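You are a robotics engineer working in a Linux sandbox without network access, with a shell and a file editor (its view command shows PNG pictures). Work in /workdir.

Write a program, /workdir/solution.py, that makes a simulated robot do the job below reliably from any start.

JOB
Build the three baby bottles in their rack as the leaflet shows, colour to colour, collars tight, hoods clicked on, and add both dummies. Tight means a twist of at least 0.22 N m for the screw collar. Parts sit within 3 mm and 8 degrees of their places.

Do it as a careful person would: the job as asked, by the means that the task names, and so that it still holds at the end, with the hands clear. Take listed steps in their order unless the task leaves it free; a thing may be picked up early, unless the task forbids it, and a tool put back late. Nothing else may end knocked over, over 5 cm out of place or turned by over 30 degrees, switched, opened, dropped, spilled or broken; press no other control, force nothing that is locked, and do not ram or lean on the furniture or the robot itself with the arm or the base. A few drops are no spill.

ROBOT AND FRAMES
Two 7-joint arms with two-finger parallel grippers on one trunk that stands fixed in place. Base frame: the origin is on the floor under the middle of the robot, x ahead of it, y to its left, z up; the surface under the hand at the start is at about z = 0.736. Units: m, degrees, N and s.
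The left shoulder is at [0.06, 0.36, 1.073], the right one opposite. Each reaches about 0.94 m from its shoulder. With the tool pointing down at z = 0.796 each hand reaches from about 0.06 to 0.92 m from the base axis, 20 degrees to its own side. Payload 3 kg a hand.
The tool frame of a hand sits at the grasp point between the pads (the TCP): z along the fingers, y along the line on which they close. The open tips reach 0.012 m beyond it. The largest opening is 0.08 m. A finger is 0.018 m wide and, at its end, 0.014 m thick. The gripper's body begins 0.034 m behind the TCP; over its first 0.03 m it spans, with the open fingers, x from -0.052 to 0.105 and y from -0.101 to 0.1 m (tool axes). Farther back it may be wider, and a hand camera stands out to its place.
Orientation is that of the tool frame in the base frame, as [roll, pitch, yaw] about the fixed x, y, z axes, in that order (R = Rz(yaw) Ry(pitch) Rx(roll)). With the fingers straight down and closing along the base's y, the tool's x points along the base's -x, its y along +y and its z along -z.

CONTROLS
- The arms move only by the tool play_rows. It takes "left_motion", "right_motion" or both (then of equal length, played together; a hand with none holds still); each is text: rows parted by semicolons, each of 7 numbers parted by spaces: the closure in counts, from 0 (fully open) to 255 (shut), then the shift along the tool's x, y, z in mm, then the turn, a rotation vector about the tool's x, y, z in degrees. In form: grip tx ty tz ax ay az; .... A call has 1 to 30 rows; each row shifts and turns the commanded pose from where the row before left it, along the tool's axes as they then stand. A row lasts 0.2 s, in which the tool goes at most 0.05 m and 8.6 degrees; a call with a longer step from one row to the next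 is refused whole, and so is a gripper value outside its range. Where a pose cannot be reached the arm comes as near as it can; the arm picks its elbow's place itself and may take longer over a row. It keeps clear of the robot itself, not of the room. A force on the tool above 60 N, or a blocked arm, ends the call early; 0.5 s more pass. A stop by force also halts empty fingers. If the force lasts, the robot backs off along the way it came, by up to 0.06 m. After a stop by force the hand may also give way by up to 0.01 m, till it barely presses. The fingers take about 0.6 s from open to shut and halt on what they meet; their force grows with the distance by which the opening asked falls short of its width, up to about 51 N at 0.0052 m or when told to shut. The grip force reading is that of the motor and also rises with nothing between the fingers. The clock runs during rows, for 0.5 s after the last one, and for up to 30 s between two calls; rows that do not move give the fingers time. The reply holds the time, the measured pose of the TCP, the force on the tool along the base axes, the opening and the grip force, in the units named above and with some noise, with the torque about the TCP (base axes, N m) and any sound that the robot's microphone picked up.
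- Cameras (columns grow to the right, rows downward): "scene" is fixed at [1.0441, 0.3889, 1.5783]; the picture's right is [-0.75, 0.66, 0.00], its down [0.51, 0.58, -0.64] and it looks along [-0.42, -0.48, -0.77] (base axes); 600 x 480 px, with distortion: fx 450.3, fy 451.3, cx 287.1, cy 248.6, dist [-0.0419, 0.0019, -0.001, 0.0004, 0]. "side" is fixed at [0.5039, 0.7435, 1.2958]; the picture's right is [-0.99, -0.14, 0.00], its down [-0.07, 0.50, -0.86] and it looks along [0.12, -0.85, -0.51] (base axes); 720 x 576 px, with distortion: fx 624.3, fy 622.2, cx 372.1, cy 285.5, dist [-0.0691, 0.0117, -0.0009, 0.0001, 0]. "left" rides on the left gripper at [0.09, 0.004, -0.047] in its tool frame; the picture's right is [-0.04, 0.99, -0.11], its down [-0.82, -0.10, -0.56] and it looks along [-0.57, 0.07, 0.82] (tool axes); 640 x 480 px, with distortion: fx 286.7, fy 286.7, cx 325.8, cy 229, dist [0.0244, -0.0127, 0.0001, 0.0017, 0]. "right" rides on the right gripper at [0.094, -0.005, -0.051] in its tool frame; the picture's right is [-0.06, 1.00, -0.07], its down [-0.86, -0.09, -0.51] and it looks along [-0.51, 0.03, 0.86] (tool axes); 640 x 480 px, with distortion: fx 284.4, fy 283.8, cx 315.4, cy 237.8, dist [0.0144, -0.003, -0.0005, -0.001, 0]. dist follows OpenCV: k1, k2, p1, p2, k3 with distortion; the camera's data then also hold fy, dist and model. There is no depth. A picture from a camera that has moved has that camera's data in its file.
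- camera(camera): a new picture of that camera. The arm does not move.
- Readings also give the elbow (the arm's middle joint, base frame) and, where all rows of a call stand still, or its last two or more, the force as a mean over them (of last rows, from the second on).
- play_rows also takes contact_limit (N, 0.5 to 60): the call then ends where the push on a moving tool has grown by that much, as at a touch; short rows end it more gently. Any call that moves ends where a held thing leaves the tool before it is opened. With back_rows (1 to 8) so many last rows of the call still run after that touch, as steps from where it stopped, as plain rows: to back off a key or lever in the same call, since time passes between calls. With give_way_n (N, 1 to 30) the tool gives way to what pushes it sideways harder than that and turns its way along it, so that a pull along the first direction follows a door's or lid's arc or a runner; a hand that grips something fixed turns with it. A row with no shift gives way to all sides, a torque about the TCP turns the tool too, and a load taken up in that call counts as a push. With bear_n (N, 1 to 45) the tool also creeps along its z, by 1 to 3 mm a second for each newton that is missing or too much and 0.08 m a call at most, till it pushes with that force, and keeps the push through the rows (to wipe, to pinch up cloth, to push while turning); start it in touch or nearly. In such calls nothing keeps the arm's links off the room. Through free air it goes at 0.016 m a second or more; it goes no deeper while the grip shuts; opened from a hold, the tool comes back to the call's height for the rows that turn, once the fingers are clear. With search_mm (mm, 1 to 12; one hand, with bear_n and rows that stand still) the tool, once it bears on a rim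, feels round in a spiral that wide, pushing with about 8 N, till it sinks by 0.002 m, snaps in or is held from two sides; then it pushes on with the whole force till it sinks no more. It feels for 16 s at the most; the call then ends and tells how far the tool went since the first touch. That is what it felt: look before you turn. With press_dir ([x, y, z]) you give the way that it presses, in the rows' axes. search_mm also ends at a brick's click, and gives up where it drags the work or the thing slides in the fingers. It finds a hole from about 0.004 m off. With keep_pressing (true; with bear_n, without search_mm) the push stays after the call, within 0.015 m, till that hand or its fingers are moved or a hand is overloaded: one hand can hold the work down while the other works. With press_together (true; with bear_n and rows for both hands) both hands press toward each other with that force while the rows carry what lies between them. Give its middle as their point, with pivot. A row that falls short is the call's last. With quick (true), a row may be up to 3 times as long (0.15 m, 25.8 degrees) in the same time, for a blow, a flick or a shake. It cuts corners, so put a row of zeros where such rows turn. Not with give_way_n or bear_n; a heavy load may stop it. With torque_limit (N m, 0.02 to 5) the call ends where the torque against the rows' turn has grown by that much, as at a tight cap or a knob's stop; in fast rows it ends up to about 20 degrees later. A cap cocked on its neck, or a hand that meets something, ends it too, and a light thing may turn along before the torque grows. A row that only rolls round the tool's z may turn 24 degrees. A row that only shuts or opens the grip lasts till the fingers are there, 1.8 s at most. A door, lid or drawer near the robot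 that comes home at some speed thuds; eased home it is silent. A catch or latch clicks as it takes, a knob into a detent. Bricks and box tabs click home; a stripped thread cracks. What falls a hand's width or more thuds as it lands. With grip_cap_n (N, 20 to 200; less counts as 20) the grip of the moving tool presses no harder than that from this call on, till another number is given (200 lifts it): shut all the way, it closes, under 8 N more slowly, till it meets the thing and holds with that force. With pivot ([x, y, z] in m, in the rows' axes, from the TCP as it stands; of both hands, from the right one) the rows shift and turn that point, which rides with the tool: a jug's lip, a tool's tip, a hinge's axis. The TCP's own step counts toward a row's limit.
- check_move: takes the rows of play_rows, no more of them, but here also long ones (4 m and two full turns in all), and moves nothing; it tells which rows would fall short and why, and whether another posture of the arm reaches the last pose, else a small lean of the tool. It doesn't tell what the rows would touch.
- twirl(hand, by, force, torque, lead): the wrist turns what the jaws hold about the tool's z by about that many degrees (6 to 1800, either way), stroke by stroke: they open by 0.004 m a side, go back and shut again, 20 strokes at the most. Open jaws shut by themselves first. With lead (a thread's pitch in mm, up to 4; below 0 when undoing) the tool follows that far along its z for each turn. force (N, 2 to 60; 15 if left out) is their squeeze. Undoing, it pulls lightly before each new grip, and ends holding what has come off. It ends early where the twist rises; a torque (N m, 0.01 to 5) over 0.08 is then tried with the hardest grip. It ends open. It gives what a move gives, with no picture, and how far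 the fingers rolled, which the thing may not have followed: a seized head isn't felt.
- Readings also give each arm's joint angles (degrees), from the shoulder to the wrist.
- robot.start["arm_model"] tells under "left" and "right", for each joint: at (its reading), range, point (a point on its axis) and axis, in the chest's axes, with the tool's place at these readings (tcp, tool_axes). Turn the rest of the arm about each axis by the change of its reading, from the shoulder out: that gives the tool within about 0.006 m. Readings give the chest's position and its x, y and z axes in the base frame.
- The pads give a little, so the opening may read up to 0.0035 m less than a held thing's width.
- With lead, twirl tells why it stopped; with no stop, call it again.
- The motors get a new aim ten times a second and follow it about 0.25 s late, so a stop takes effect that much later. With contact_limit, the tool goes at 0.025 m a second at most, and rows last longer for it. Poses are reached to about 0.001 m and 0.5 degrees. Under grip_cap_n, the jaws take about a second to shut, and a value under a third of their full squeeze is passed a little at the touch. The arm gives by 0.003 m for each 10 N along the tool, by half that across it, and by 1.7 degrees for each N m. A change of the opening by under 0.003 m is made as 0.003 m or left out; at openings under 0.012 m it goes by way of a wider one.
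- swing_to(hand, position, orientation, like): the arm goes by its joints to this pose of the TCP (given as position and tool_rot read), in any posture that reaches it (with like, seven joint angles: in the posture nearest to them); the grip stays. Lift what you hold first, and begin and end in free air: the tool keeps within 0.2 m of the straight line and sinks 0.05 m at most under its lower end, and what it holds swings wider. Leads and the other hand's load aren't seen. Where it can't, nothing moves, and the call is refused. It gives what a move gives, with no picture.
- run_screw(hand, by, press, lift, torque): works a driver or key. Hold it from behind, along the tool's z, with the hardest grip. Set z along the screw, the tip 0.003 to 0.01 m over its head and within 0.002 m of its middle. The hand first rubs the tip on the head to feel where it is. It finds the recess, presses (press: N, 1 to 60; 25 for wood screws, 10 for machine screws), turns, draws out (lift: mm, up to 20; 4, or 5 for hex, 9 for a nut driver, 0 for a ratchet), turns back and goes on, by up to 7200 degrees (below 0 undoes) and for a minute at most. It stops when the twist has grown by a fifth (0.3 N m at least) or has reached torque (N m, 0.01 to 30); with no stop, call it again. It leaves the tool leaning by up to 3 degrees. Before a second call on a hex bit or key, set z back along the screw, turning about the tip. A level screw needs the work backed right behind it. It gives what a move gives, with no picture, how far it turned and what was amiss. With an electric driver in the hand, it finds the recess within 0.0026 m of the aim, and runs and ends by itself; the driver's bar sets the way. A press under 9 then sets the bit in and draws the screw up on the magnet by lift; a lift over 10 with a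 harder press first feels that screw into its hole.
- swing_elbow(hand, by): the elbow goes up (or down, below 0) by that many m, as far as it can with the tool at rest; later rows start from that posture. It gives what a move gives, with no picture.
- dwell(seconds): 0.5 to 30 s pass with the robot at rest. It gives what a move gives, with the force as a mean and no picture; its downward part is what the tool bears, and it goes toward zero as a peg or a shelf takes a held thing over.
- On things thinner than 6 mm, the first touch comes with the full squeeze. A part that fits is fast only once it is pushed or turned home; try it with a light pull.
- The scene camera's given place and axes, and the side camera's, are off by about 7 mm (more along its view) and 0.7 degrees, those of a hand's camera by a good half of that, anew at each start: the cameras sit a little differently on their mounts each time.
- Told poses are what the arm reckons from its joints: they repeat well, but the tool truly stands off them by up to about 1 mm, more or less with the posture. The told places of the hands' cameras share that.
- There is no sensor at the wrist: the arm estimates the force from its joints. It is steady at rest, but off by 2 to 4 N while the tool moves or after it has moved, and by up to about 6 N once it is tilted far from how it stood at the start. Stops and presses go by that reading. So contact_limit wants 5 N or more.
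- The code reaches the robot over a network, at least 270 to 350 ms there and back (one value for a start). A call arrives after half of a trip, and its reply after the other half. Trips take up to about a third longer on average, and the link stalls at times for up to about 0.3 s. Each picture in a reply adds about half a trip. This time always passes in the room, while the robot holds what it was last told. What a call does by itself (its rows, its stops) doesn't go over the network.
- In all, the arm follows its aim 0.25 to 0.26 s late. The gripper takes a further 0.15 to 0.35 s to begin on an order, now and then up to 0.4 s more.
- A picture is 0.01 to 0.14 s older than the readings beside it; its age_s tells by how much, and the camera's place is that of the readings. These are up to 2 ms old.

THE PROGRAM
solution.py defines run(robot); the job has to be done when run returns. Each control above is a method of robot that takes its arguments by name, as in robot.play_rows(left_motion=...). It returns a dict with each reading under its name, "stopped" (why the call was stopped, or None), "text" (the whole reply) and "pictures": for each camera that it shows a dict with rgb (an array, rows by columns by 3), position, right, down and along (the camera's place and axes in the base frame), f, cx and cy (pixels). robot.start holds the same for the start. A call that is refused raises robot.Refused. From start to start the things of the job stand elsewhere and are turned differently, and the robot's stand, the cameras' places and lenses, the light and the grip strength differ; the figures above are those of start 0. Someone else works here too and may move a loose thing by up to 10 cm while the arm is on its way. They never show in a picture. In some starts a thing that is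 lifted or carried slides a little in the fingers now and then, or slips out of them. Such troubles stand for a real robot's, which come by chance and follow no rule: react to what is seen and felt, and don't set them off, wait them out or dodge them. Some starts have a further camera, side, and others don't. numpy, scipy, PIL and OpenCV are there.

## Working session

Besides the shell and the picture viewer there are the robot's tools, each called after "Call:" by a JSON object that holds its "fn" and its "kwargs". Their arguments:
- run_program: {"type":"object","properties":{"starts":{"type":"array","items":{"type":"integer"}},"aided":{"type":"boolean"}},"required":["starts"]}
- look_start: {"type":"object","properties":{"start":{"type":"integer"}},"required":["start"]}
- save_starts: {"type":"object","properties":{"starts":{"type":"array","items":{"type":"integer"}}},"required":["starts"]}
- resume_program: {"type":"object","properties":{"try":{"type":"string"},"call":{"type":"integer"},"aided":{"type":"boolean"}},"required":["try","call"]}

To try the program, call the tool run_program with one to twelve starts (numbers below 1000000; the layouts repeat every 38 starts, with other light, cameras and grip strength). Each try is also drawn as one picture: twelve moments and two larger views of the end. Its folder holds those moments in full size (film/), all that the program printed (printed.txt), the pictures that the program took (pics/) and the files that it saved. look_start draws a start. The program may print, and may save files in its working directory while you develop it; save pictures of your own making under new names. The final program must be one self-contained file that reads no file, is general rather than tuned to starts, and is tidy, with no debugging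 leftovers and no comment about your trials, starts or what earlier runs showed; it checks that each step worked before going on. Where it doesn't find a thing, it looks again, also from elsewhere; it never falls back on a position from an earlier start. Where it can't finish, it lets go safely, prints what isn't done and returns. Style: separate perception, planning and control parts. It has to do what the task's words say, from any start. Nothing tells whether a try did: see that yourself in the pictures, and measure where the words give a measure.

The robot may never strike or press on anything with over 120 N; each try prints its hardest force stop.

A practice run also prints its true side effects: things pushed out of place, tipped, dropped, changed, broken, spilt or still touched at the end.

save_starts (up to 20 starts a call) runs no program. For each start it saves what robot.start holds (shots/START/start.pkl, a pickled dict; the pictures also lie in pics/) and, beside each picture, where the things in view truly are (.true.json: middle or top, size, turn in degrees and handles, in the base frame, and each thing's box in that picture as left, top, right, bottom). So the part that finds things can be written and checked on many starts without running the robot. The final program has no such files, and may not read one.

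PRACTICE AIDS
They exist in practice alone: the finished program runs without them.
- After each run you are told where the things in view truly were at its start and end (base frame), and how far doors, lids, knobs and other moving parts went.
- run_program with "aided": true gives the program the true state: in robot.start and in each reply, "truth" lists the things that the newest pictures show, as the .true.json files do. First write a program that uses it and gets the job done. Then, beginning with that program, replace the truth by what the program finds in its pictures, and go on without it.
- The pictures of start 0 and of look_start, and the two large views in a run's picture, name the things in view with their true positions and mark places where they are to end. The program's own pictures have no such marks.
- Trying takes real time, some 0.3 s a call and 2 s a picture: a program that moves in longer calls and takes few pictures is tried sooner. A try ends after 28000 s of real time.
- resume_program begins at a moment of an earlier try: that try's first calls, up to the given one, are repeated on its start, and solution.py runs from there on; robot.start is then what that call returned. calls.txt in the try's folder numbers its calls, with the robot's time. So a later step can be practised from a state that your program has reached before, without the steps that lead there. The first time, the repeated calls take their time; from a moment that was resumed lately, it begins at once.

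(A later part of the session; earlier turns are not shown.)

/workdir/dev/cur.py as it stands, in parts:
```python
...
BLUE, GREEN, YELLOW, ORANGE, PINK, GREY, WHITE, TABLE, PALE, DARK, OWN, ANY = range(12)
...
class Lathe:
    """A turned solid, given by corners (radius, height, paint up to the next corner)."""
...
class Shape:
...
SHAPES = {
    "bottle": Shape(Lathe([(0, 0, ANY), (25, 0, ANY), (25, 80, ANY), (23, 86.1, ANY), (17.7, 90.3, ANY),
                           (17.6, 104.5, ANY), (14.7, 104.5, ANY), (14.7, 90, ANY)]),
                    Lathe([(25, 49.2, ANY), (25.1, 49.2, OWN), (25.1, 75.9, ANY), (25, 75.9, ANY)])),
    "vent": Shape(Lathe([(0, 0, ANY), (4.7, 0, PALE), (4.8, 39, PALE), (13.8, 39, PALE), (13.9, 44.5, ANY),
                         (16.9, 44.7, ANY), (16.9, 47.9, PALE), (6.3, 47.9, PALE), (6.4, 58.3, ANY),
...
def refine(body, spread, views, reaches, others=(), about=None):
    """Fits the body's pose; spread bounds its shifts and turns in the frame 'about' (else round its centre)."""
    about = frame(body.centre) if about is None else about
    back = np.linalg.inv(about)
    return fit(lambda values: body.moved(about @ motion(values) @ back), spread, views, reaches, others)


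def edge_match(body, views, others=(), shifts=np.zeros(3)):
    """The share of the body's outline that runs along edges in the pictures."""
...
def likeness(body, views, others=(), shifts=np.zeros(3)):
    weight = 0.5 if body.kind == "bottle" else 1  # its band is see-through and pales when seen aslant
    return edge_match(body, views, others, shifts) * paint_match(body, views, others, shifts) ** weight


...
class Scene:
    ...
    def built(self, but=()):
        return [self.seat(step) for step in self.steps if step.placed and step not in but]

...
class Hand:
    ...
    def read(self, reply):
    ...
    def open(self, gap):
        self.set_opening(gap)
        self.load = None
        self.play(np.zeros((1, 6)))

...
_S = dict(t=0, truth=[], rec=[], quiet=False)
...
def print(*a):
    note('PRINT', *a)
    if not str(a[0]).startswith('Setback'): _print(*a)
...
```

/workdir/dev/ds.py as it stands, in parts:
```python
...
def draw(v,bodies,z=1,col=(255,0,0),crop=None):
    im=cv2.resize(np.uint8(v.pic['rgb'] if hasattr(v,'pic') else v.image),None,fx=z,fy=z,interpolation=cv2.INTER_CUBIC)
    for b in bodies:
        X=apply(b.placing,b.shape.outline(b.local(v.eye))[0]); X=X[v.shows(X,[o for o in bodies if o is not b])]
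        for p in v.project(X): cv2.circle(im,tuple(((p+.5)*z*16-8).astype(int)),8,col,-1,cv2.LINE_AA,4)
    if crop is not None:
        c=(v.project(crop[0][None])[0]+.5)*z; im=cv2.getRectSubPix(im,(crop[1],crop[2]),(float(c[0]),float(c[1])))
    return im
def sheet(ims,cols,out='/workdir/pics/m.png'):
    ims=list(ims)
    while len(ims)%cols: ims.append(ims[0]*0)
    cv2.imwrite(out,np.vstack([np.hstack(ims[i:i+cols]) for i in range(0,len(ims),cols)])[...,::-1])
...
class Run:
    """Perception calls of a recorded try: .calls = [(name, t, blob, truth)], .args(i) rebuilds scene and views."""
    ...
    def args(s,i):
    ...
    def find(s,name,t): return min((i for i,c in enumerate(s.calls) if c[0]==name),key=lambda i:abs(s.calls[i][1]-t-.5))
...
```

View /workdir/pics/m.png

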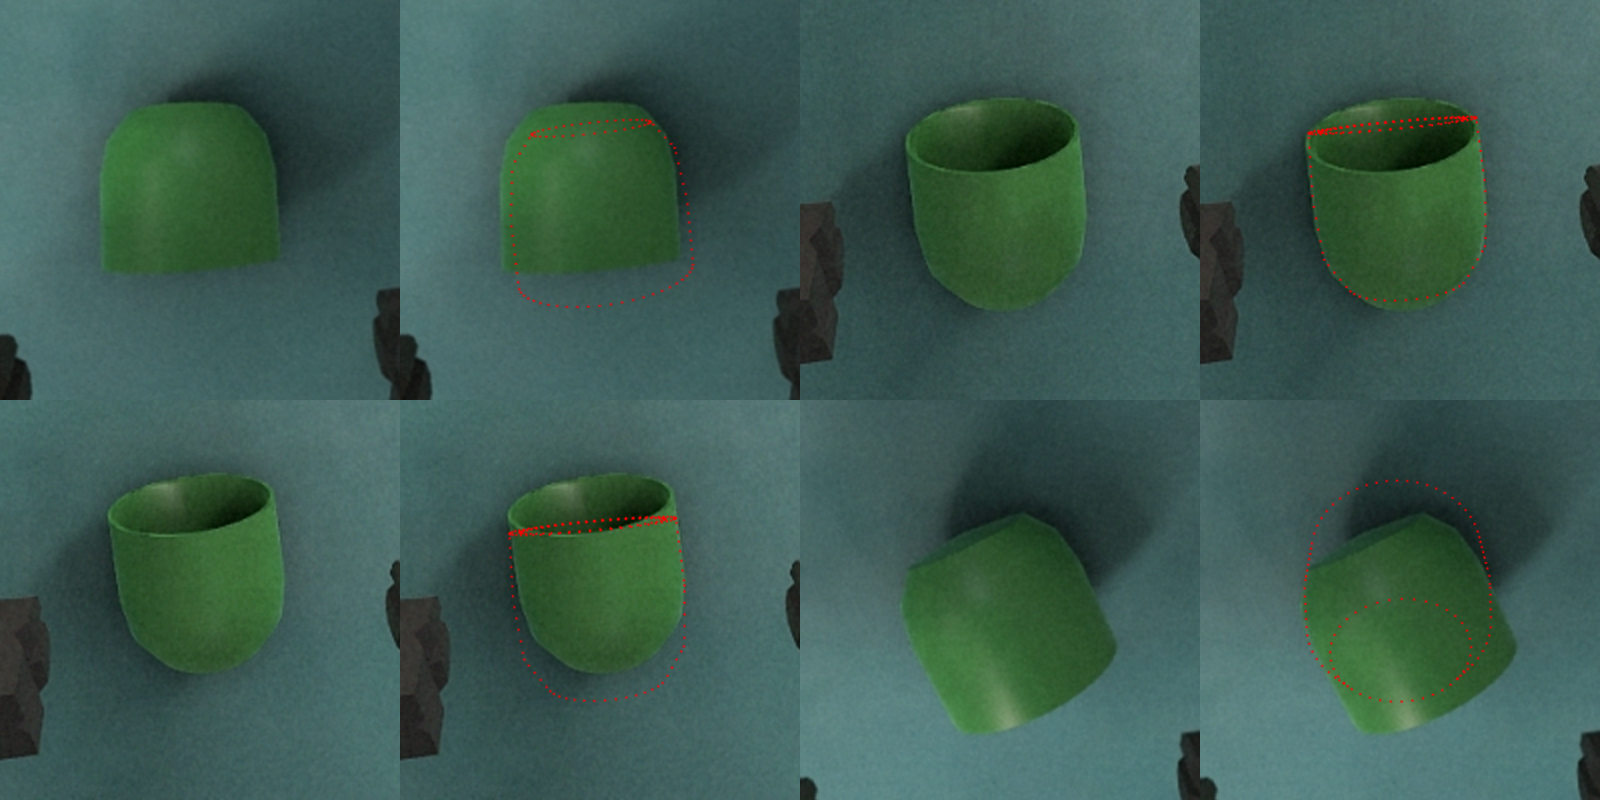

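```bash
cd /workdir/dev; export OMP_NUM_THREADS=1 OPENBLAS_NUM_THREADS=1; sed -n '/^ 88[0-9]/,/^ 980/p' ../runs/023_start4/notes.txt | cut -c1-150 | head -40; sed -n '/^ 21[0-9]/,/^ 28[0-9]/p' ../runs/023_start4/notes.txt | cut -c1-150 | head -30;  cat > a1.py <<'E'
from ds import *
r=Run('023_start4'); cur._S['echo']=1
ims=[]
i=r.find('update',916); a,k=r.args(i); sc,views=a
tr=[x for x in r.calls[i][3] if 'hood' in x['name']]
print([(x['name'],np.round(1000*np.array(x['centre'])),x['tilt'],x['yaw']) for x in tr])
for v in views: ims.append(draw(v,[],2,crop=(np.array([615,46,764.]),520,520)))
sheet(ims,3)
print(sc.rack.pose)
E
python3 a1.py
```

```text
 884  track blue hood [0.1 0.1 0.1] 0.00 0.58
 892  grip 42.9 45.5 [-1.4 0.6 1.8]
 896    >> stopped in row 8 (left hand): the held thing left the tool; the commanded pose is now the measured o heard: thud
 897 PRINT Setback with the hood at the blue ring: the part slipped out of the fingers.
 916  rack [-0.9 0.5 -0.4 0.1] 0.46
 916  sight blue hood [-0.2 -0.3 -0.2] 2.79 0.05 
 916  sight yellow collar [-0.2 -0.4 0.3] 1.00 0.50 
 916  sight green collar [-0.2 -0.1 0.2] 0.77 0.59 true[0.4 0.2 0.2] t0
 916  sight blue collar [-0.9 0.2 0.3] 0.61 0.57 true[-0.3 -0.2 0.1] t0
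 916 found blue hood [622.1 37.5 763.4] 0.00 0.52
 916 PRINT Setback with the hood at the blue ring: no hand gets at the part.
 945  rack [0.2 0.0 -0.0 0.0] 0.50
 945  track green hood [0.2 -0.1 0.2] 0.00 0.48
 945  track blue hood [-0.0 -0.1 0.2] 0.00 0.52
 945  sight green collar [-0.1 -0.4 0.1] 0.62 0.55 true[0.2 0.6 0.3] t0
 945  sight blue collar [-0.7 0.1 0.3] 0.48 0.60 true[-0.5 0.1 0.2] t0
 945 PRINT Setback with the hood at the blue ring: no hand gets at the part.
 974    >> None left hand out of reach, approached as far as the arm can: row 1
 974  ELBOW [55.2 6.6 -29.0 138.3 -17.7 19.2 43.0] [55.1 6.6 -28.9 138.2 -17.4 19.4 42.6]
 978  rack [-0.0 -0.1 0.1 -0.0] 0.49
 978  track blue hood [0.0 -0.1 -0.1] 0.00 0.52
 978  sight yellow collar [-0.4 -0.6 0.2] 0.51 0.54 
 978  sight green collar [-0.6 -0.2 0.1] 0.17 0.52 true[0.8 0.5 0.3] t0
 978  sight blue collar [-0.9 0.1 0.2] 0.31 0.58 true[-0.2 0.1 0.2] t0
 978 PRINT Setback with the hood at the blue ring: no hand gets at the part.
 996    >> None left hand out of reach, approached as far as the arm can: row 1
 996  ELBOW [41.4 14.9 -30.9 113.1 34.2 51.3 90.5] [41.4 14.9 -30.9 113.0 34.3 51.2 90.4]
1007  rack [0.1 -0.1 -0.0 -0.0] 0.51
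1007  track green hood [-0.3 -0.2 -0.5] 0.00 0.53
1007  track blue hood [-0.1 -0.1 -0.0] 0.00 0.51
1007  sight blue collar [-0.9 0.2 0.2] 0.46 0.59 true[-0.2 0.1 0.1] t0
1007 PRINT Setback with the hood at the blue ring: no hand gets at the part.
1038  rack [-0.0 -0.0 0.1 -0.0] 0.52
1038  track green hood [0.1 0.0 0.0] 0.00 0.52
1038  sight blue collar [-0.9 0.1 0.3] 0.17 0.55 true[-0.1 0.2 0.0] t0
1038 PRINT Setback with the hood at the blue ring: no hand gets at the part.
1055    >> None left hand out of reach, approached as far as the arm can: row 1
1055  ELBOW [37.3 11.7 -31.5 116.7 32.3 52.1 86.6] [37.3 11.7 -31.5 116.7 32.4 52.1 86.6]
1059    >> None left hand out of reach, approached as far as the arm can: row 1
1059  ELBOW [36.5 22.2 -29.6 113.7 41.4 47.9 80.4] [18.0 19.7 -9.6 114.6 32.4 44.0 85.7]
 213  down [0.2 0.0 1.2] [-2.6 2.6 7.8] 33.8 
 216  rack [-0.2 0.1 0.0 0.0] 0.32
 216  sight green bottle [0.8 0.6 0.5] 0.06 0.50 true[-0.2 1.0 0.4] t0
 216 the bottle at the yellow ring left 0.17 lean 0
 220  track yellow bottle [-0.3 -0.1 -1.3] 0.00 0.48
 226  grip 33.4 35.8 [-1.0 1.3 1.4]
 233  held yellow bottle [-1.4 -0.1 0.7] [-0.1 -0.1] 0.34 true[0.9 0.1 0.0] t0
 233  rack [-0.4 -0.1 0.2 -0.1] 0.54
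 237  held yellow bottle [0.0 0.0 -0.0] [-0.0 -0.0] 0.44 true[1.1 0.6 -0.4] t0
 237  rack [0.0 0.1 -0.2 0.0] 0.47
 242  down [1.3 -0.7 0.6] [-2.2 1.9 4.2] 33.4 
 246  rack [-0.1 -0.2 0.2 0.1] 0.34
 246  sight yellow bottle [1.1 -0.0 0.6] 0.09 0.15 true[0.2 0.3 0.2] t0
 246 PRINT Setback with the bottle at the yellow ring: the part does not sit right.
 255    >> None left hand out of reach, approached as far as the arm can: row 1
 255  ELBOW [9.8 53.0 36.3 61.9 -29.4 73.5 -137.3] [22.7 48.0 13.2 62.9 -10.3 70.1 -144.8]
 266  rack [0.2 0.3 -0.1 -0.0] 0.44
 266  track blue hood [-0.4 -0.4 -0.2] 0.00 0.62
 266  track yellow collar [-0.1 0.2 -0.3] 0.00 0.58
 266  track yellow hood [0.3 0.4 0.0] 0.00 0.57
 266  track green hood [-0.1 0.0 -0.2] 0.00 0.49
 266  track vent [0.1 0.4 -0.0] 0.00 0.44
 266  track blue collar [-0.1 0.1 -0.4] 0.14 0.60
 266  sight yellow bottle [0.8 0.5 1.0] 0.26 0.42 true[0.3 -0.1 -0.2] t0
 266  sight green bottle [0.4 1.2 1.4] 0.12 0.53 true[0.1 0.1 -0.6] t0
 266  sight blue bottle [0.4 -0.0 1.4] 0.09 0.62 true[0.4 -0.8 -0.6] t0
 266 the vent at the blue ring right 5.88 lean 0
 278  track vent [0.1 0.3 0.4] 0.00 0.53
 286  grip 12.2 12.9 [0.7 1.4 0.5]
[('bottle hood', array([622.,  37., 764.]), 0, -83.0), ('bottle hood', array([516.,  78., 757.]), 0, -50.0)]
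[[  0.08   1.     0.   665.2 ]
 [ -1.     0.08   0.    39.18]
 [  0.     0.     1.   737.87]
 [  0.     0.     0.     1.  ]]
```

View /workdir/pics/m.png

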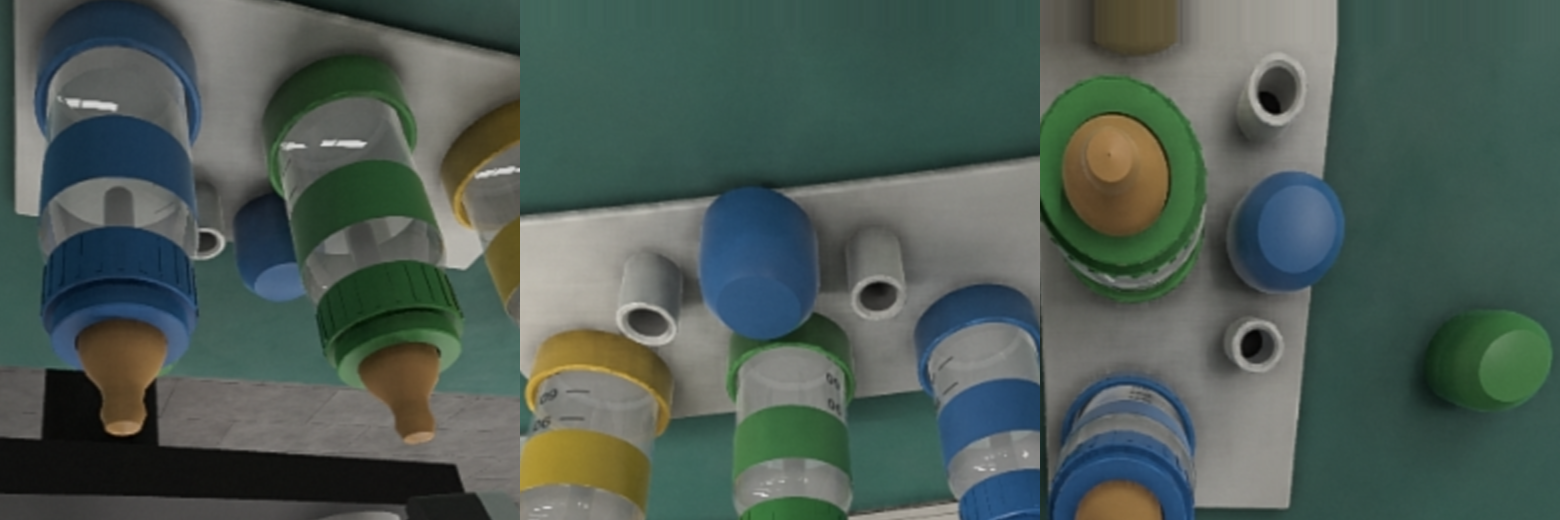

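```bash
cd /workdir/runs; w(){ awk -v a=$2 -v b=$3 '$1>=a && $1<=b' $1/notes.txt | grep -v -E "ELBOW|out of reach" | cut -c1-130; echo; }; w 023_start2 262 300; w 023_start10 350 385; w 023_start10 1180 1230;  w 023_start35 255 290 | head -12; w 023_start35 1106 1300 | grep -v -E "sight .*hood| rack "
```

```text
 262  down [0.1 0.4 0.3] [0.5 -0.9 5.2] 12.3 
 266  rack [0.2 0.0 -0.2 -0.0] 0.65
 266  sight vent [0.1 0.4 1.5] 0.38 0.38 true[1.2 0.8 -1.1] t0
 266 the vent at the yellow ring right 24.5 lean 20
 270  track vent [-0.2 0.3 0.1] 0.00 0.68
 276  grip 0.00 13.4 [0.8 -1.0 1.1]
 276 PRINT Setback with the vent at the yellow ring: the fingers missed the part.
 291  rack [-0.3 -0.2 0.2 0.2] 0.61
 291  track dummy [0.3 1.6 -0.1] 0.00 0.61
 291  track blue hood [-0.2 0.4 -0.1] 0.00 0.68
 291  track green collar [-0.1 0.5 -0.3] 0.00 0.62
 291  track dummy [-0.6 0.0 -0.0] 0.00 0.78
 291  track yellow hood [0.2 0.3 -0.1] 0.00 0.72
 291  track green hood [-0.1 0.5 -0.1] 0.00 0.52
 291  track yellow collar [0.3 0.3 -0.4] 0.00 0.69
 291  track vent [-1.8 -0.3 0.0] 0.00 0.00
 291 found vent [376.9 -331.3 750.6] 77.9 0.44
 291 the vent at the yellow ring right 58.9 lean -36
 300  track vent [0.8 0.0 -0.1] 75.4 0.47

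 356  grip 17.5 23.6 [0.0 -0.3 1.5]
 361  held teat [-0.0 0.7 -0.2] [0.0 0.0] 0.43 true[-0.1 -0.1 1.0] t0
 361  rack [-1.2 0.2 0.2 -0.1] 0.58
 361  aim vent [-1.1 -0.8 -0.0] 0.43 0.43 true[0.6 -0.4 0.7] t0
 365  held teat [-0.0 -0.0 0.0] [0.0 0.0] 0.42 true[0.4 0.0 0.4] t0
 365  rack [-1.4 4.2 0.1 3.2] 0.28
 365 PRINT Setback with the teat at the blue ring: the rack is not where it was.
 373  held teat [-0.0 -0.0 -0.1] [0.0 0.0] 0.41 true[0.1 0.2 1.0] t0
 380  set down [-0.2 -0.1 0.3] [-1.1 0.4 0.9]
 383  track teat [0.2 -0.7 0.2] 0.12 0.52

1191  held dummy [2.2 0.5 -0.5] [-1.0 0.2] 0.49 true[-2.5 -0.7 0.1] t1
1191  rack [0.9 0.2 -0.0 0.1] 0.50
1195  held dummy [0.0 -0.0 -0.0] [0.0 0.0] 0.60 true[-3.6 0.0 0.2] t2
1195  rack [-0.5 2.1 -0.6 1.3] 0.28
1195 PRINT Setback with dummy 2: the rack is not where it was.
1203    >> stopped in row 14 (right hand): the held thing left the tool; the commanded pose is now the measured heard: thud
1205 PRINT Setback with dummy 2: the part slipped out of the fingers.
1222  rack [0.3 -0.7 -0.2 -0.0] 0.47
1222  sight dummy [0.3 0.8 0.3] 1.65 0.02 
1222 found dummy [499.9 -585.0 746.7] 61.0 0.57
1222 dummy 2 right 60.4 lean 60
1229  track dummy [-0.7 0.6 0.1] 60.8 0.72

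 255  rack [0.3 -0.3 -0.2 0.1] 0.54
 255  sight vent [0.2 -0.4 0.7] 0.07 0.52 true[0.2 0.4 -1.7] t0
 255 the vent at the green ring left 3.31 lean 0
 259  track vent [-1.2 -1.2 0.1] 0.00 0.45
 267  grip 11.7 12.2 [-0.1 1.8 0.2]
 268    >> stopped in row 4 (left hand): the held thing left the tool; the commanded pose is now the measured o 
 270 PRINT Setback with the vent at the green ring: the part slipped out of the fingers.

1106 RELAY dummy right 53.0 -15 [420.0 4.0 765.8] 0.00
1128  track dummy [2.6 2.4 -0.2] 0.00 0.66
1136  grip 15.3 16.0 [-1.4 -0.5 -1.7]
1144  held dummy [-0.6 -1.0 1.7] [-2.7 -1.4] 0.34 true[3.3 2.4 -1.3] t1
1149  set down [-0.2 -0.1 -1.4] [-1.1 0.4 -0.3]
1152  track dummy [-0.5 -0.5 0.1] 0.14 0.56
1152 dummy 1 left 37.6 lean -15
1170  track dummy [1.2 0.1 0.2] 0.14 0.62
1176  grip 15.3 16.0 [0.1 1.4 -1.2]
1183  held dummy [-0.5 0.6 -1.9] [0.0 0.0] 0.47 true[1.4 -1.6 0.4] t4
1186  held dummy [-0.0 -0.0 -0.2] [0.0 0.0] 0.43 true[1.6 -0.8 0.6] t4
1194  down [0.7 0.8 0.2] [-1.4 -1.5 -0.9] 15.0 
1197  sight dummy [0.6 0.1 0.5] 0.95 0.49 true[0.3 0.6 -1.5] t0
1197 RELAY dummy right 203.6 -60 [492.9 4.0 760.7] 64.0
1221  track dummy [0.4 1.5 0.0] 61.8 0.50
1228  grip 15.3 16.0 [-0.3 0.8 -1.4]
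1233  held dummy [-0.3 -1.0 1.7] [-2.5 -1.2] 0.32 true[2.5 0.4 -0.1] t72
1240  set down [0.1 0.1 -1.8] [-1.7 0.2 -0.3]
1243  track dummy [0.0 0.5 0.0] 60.7 0.58
1243 RELAY dummy right 83.5 -28 [500.0 4.0 765.8] 0.00
1258  track dummy [-0.2 -0.2 -0.2] 61.5 0.56
1266  grip 15.0 16.0 [-2.0 1.6 -0.7]
1274  held dummy [-3.4 -0.6 3.8] [0.9 -2.5] 0.28 true[4.2 1.9 -1.3] t3
1280  set down [-0.4 0.5 -1.0] [-2.2 1.4 1.4]
1284  track dummy [0.5 0.3 -0.3] 0.06 0.55
1284 dummy 2 left 41.5 lean -5
```

```bash
cd /workdir/dev; export OMP_NUM_THREADS=1 OPENBLAS_NUM_THREADS=1; cat > a1.py <<'E'
from ds import *
r=Run('023_start10'); cur._S['echo']=1
ims=[]
for t in (365,1195):
    i=r.find('aim',t); a,k=r.args(i); sc,step,v,held=a
    ims.append(draw(v,[sc.rack,*held,*sc.built()],1.25))
r=Run('023_start35')
for t in (1144,1274):
    i=r.find('held',t); a,k=r.args(i); sc,part,v=a
    ims.append(draw(v,[part],2,crop=(part.centre,800,600)))
sheet(ims,2)
E
python3 a1.py
```

```text
(no output)
```

View /workdir/pics/m.png

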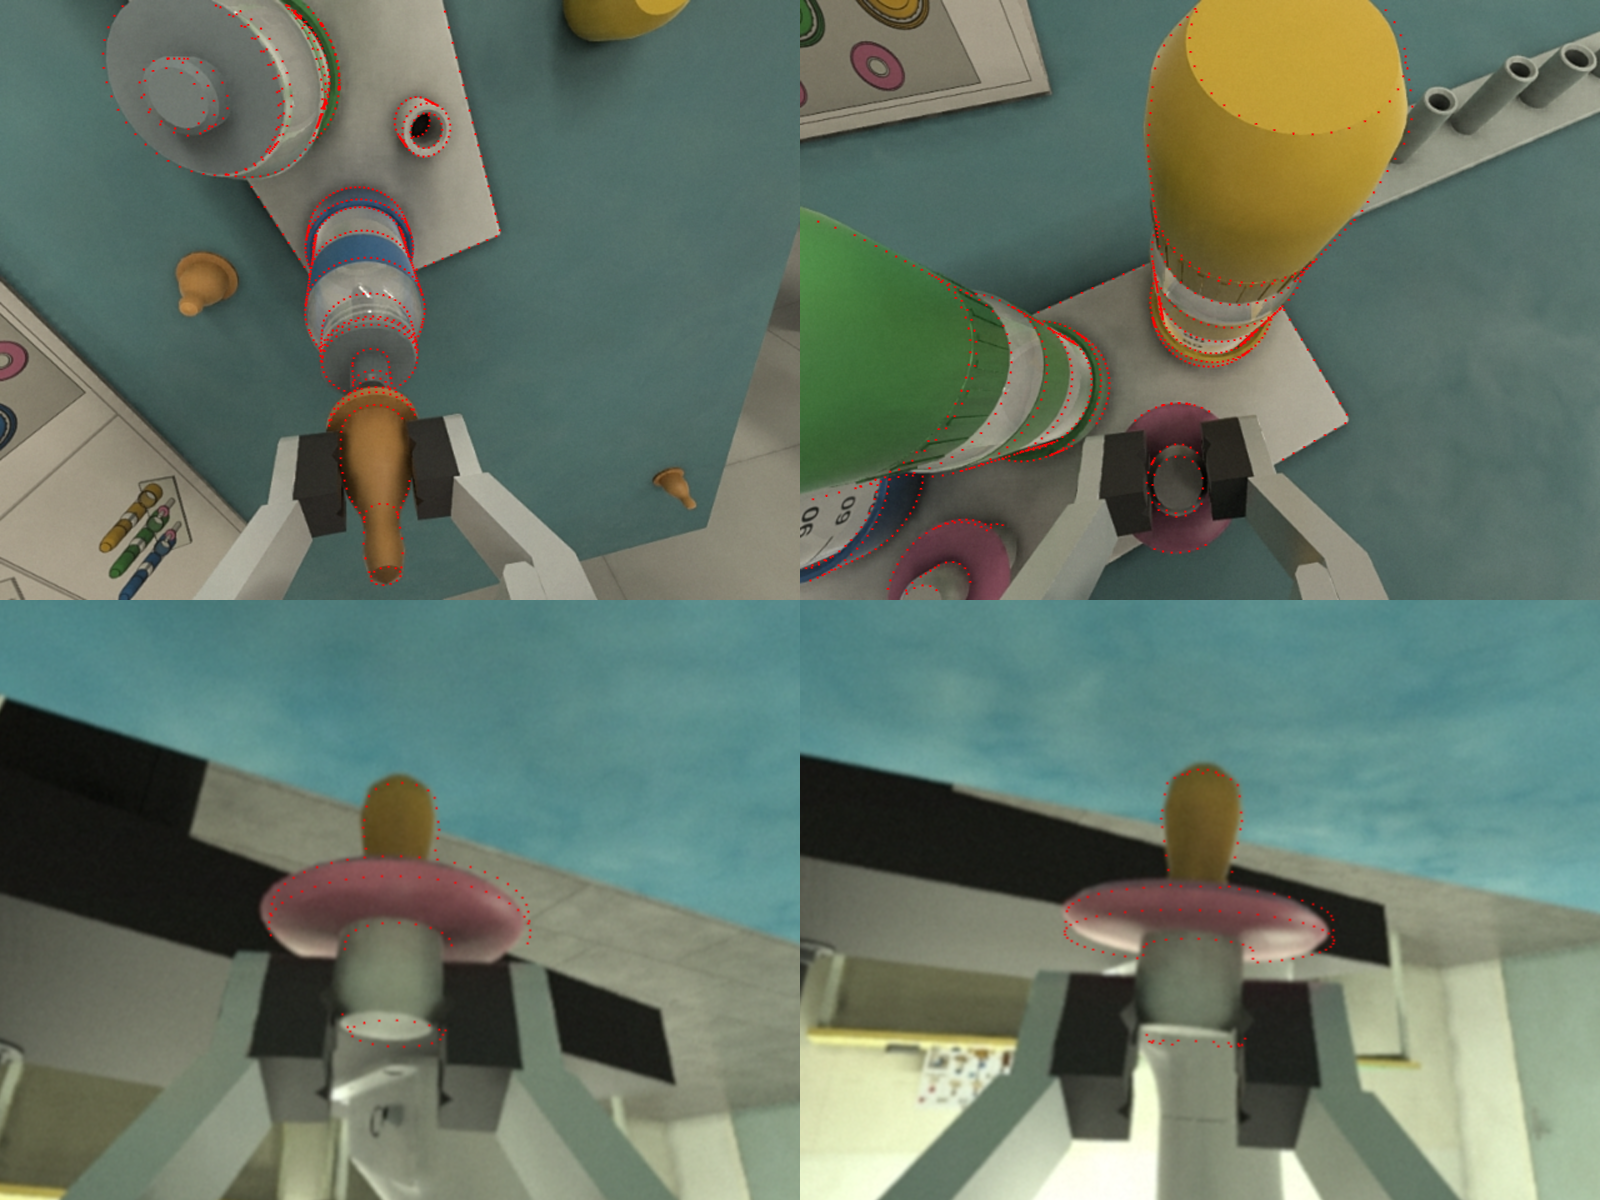

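```bash
cd /workdir/dev; export OMP_NUM_THREADS=1 OPENBLAS_NUM_THREADS=1; cp -r ../src src_023; cat ed.py; cat > a2.py <<'E'
from ds import *
import glob
data=[]
for d in sorted(glob.glob('/workdir/runs/023_start*')):
    r=Run(d)
    for i,c in enumerate(r.calls):
        if c[0] in('held','track'):
            a,k=pickle.loads(c[2])
            if a[1]['kind']=='dummy':
                a,k=r.args(i); data.append((c[0],a[1],a[2] if c[0]=='held' else a[2][0],c[3]))
print(len(data))
def mk(p):
    zc,th,R,kr,kt,kr2,kt2,nr,nz,nr2,nz2=p
    sh=[(R*np.cos(a),zc+th*np.sin(a),PINK) for a in np.radians([-50,-25,-8,8,25,50])]
    return Shape(Lathe([(0,0,ORANGE),(3.1,0.3,ORANGE),(nr2,nz2,ORANGE),(nr,nz,ORANGE),(4.4,20,ORANGE),(4.5,zc-th*.97,PINK),*sh,(kr,zc+th*.91,PALE),(kr,kt,PALE),(kr2,kt2,PALE),(0,42.3,ANY)]))
def score(show=False):
    out=[]
    for nm,part,v,tr in data:
        b=refine(part,[2,2,2,1,1,1],[v],(2,1,.5)); out.append((nm=='held',edge_match(b,[v]),likeness(b,[v])))
    out=np.array(out)
    if show: print(out[out[:,0]==1,1:].mean(0),out[out[:,0]==0,1:].mean(0),out[:,2].min())
    return out[:,2].mean()
print(score(True))
p=np.array([26,3,20.1,8.3,38.4,6.6,42,6.6,7.9,6.1,2.1])
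def f(p): cur.SHAPES['dummy']=mk(p); return score()
best=f(p); score(True)
for st in (1,.5):
    for j in range(len(p)):
        for s in (st,-st):
            while True:
                q=p.copy(); q[j]+=s*(.5 if j in(2,3,7) else 1)
                if q[6]>42.29 or q[4]>=q[6]: break
                v=f(q)
                if v>best+.001: best,p=v,q
                else: break
    print(best,p)
f(p); score(True)
ims=[draw(v,[refine(part,[2,2,2,1,1,1],[v],(2,1,.5))],2.5,crop=(part.centre,400,400)) for nm,part,v,tr in data[-16:]][:12]
sheet(ims,4)
E
time python3 a2.py
```

```text
def sub(f,a,b):
    f='/workdir/src/'+f; s=open(f).read(); assert s.count(a)==1,(f,a,s.count(a)); open(f,'w').write(s.replace(a,b))
def between(f,a,b,new):
    f='/workdir/src/'+f; s=open(f).read(); i=s.index(a); j=s.index(b,i) if b else len(s); open(f,'w').write(s[:i]+new+s[j:])
SH,VI,FI,AR,PL,HA,JO='p1a_shapes.py p1b_view.py p1c_find.py p2a_arm.py p2b_plan.py p3_hand.py p4_job.py'.split()
69
[0.41 0.39] [0.63 0.61] 0.19715474935755478
0.48145633369283397
[0.5  0.48] [0.67 0.63] 0.24829398751557238
0.5649245105264101 [26.   3.  20.6  8.3 39.4  6.6 42.   6.6  6.9  6.1  2.1]
0.5743763032543258 [26.5  3.  20.6  8.3 39.4  6.6 42.   6.6  6.9  5.6  2.1]
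[0.54 0.52] [0.68 0.65] 0.26595119173343174
real	0m28.893s
user	0m27.966s
sys	0m0.892s
```

View /workdir/pics/m.png

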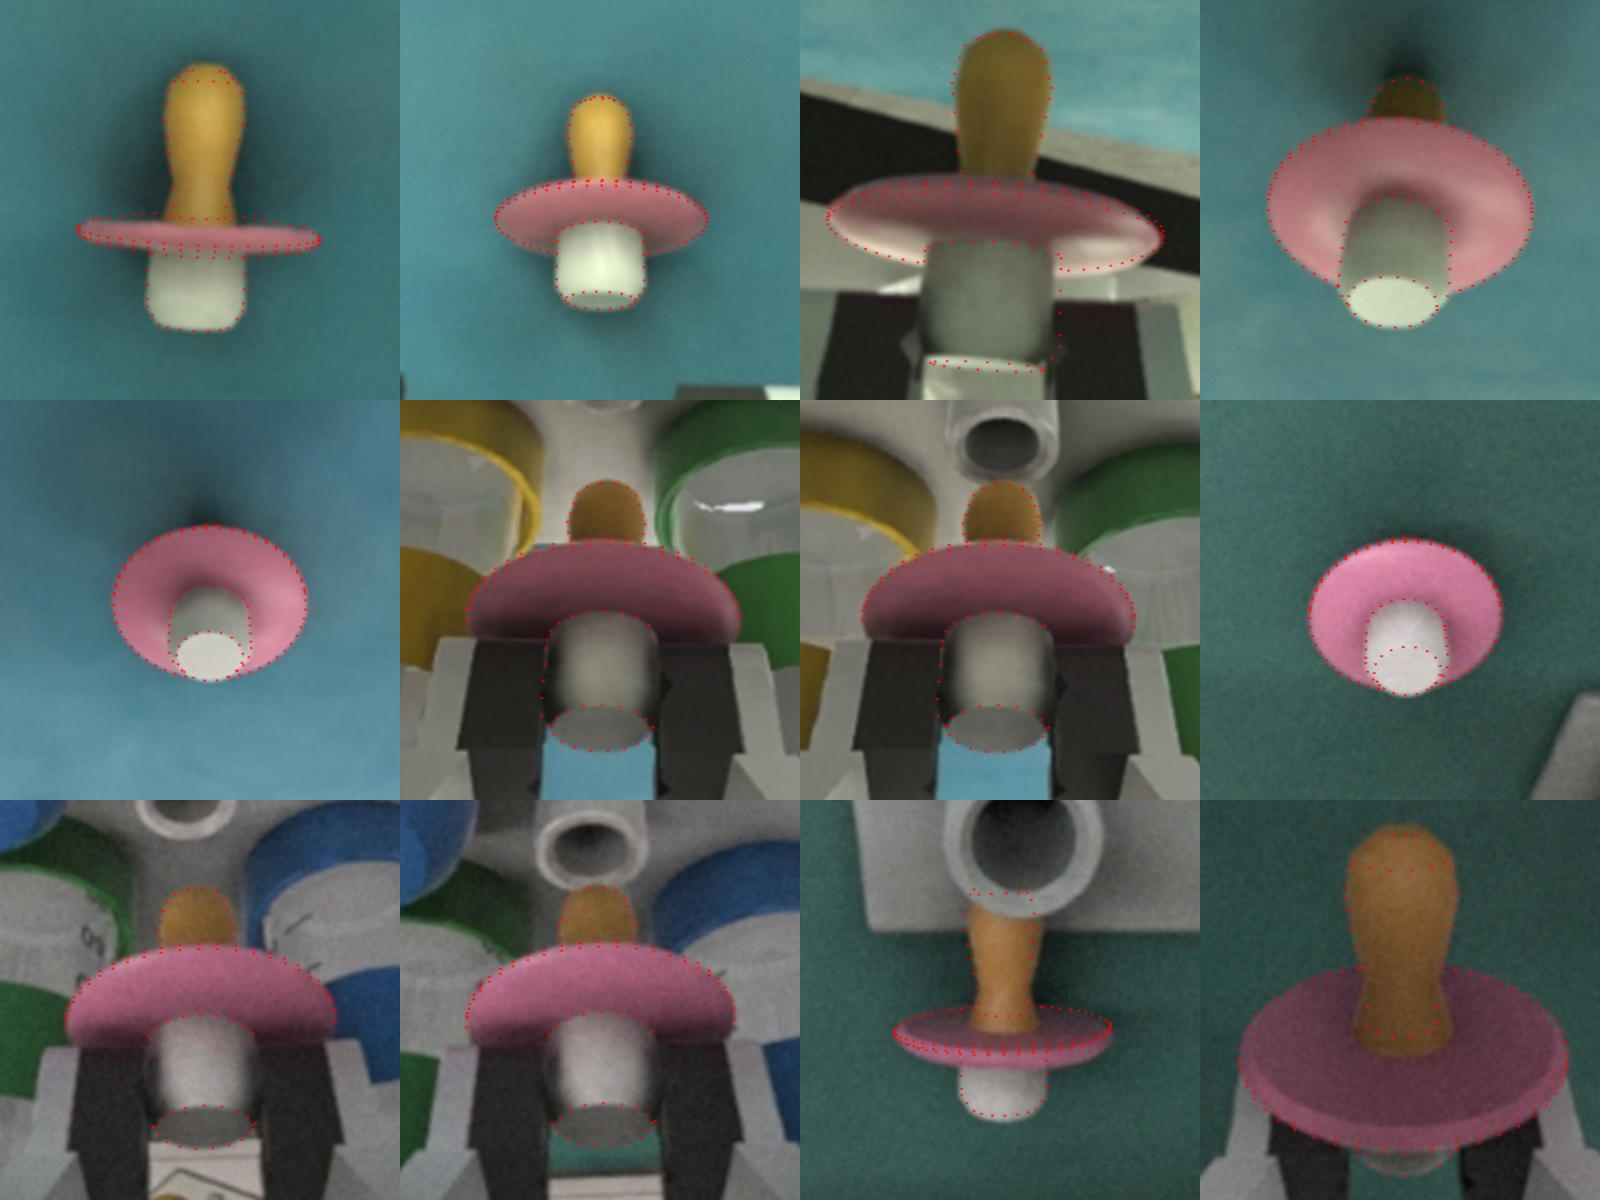

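```bash
cd /workdir/dev; export OMP_NUM_THREADS=1 OPENBLAS_NUM_THREADS=1; python3 - <<'E'
s=open('a2.py').read()
i=s.index('def mk'); j=s.index('def score')
s=s[:i]+'''def mk(p):
    return Shape(Lathe([(0,0,ORANGE),(3.1,0,ORANGE),(p[0],p[1],ORANGE),(p[2],p[3],ORANGE),(p[4],p[5],ORANGE),(p[6],p[7],PINK),(p[8],p[7],PINK),(p[9],p[10],PINK),(p[11],p[12],PINK),(p[13],p[14],PALE),(p[13],p[15],PALE),(p[16],p[17],PALE),(0,p[17],ANY)]))
'''+s[j:]
s=s.replace('p=np.array([26,3,20.1,8.3,38.4,6.6,42,6.6,7.9,6.1,2.1])','p=np.array([5.6,2.1,6.6,6.9,4.4,18.5,5.8,25,19,20.5,26.5,19.3,28,8.3,28.9,39.4,6.6,42])')
s=s.replace('for st in (1,.5)','for st in (.6,.3,.3)').replace('q[j]+=s*(.5 if j in(2,3,7) else 1)','q[j]+=s').replace('if q[6]>42.29 or q[4]>=q[6]: break','')
open('a2.py','w').write(s)
E
time python3 a2.py
```

```text
69
[0.41 0.39] [0.63 0.61] 0.19715474935755478
0.48145633369283397
[0.47 0.46] [0.61 0.58] 0.1663244068035793
0.5632236766716833 [ 5.6  2.1  6.6  6.9  4.4 18.5  5.8 25.  19.  20.5 27.1 19.3 28.   8.3 29.5 39.4  6.6 42.6]
0.5815014128958709 [ 5.3  2.1  6.6  6.9  4.4 18.5  5.8 25.6 19.3 20.5 27.1 19.3 28.   8.3 29.8 39.4  6.6 42.6]
0.5815014128958709 [ 5.3  2.1  6.6  6.9  4.4 18.5  5.8 25.6 19.3 20.5 27.1 19.3 28.   8.3 29.8 39.4  6.6 42.6]
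[0.57 0.55] [0.66 0.63] 0.19939926496855773
real	1m2.174s
user	1m0.519s
sys	0m0.822s
```

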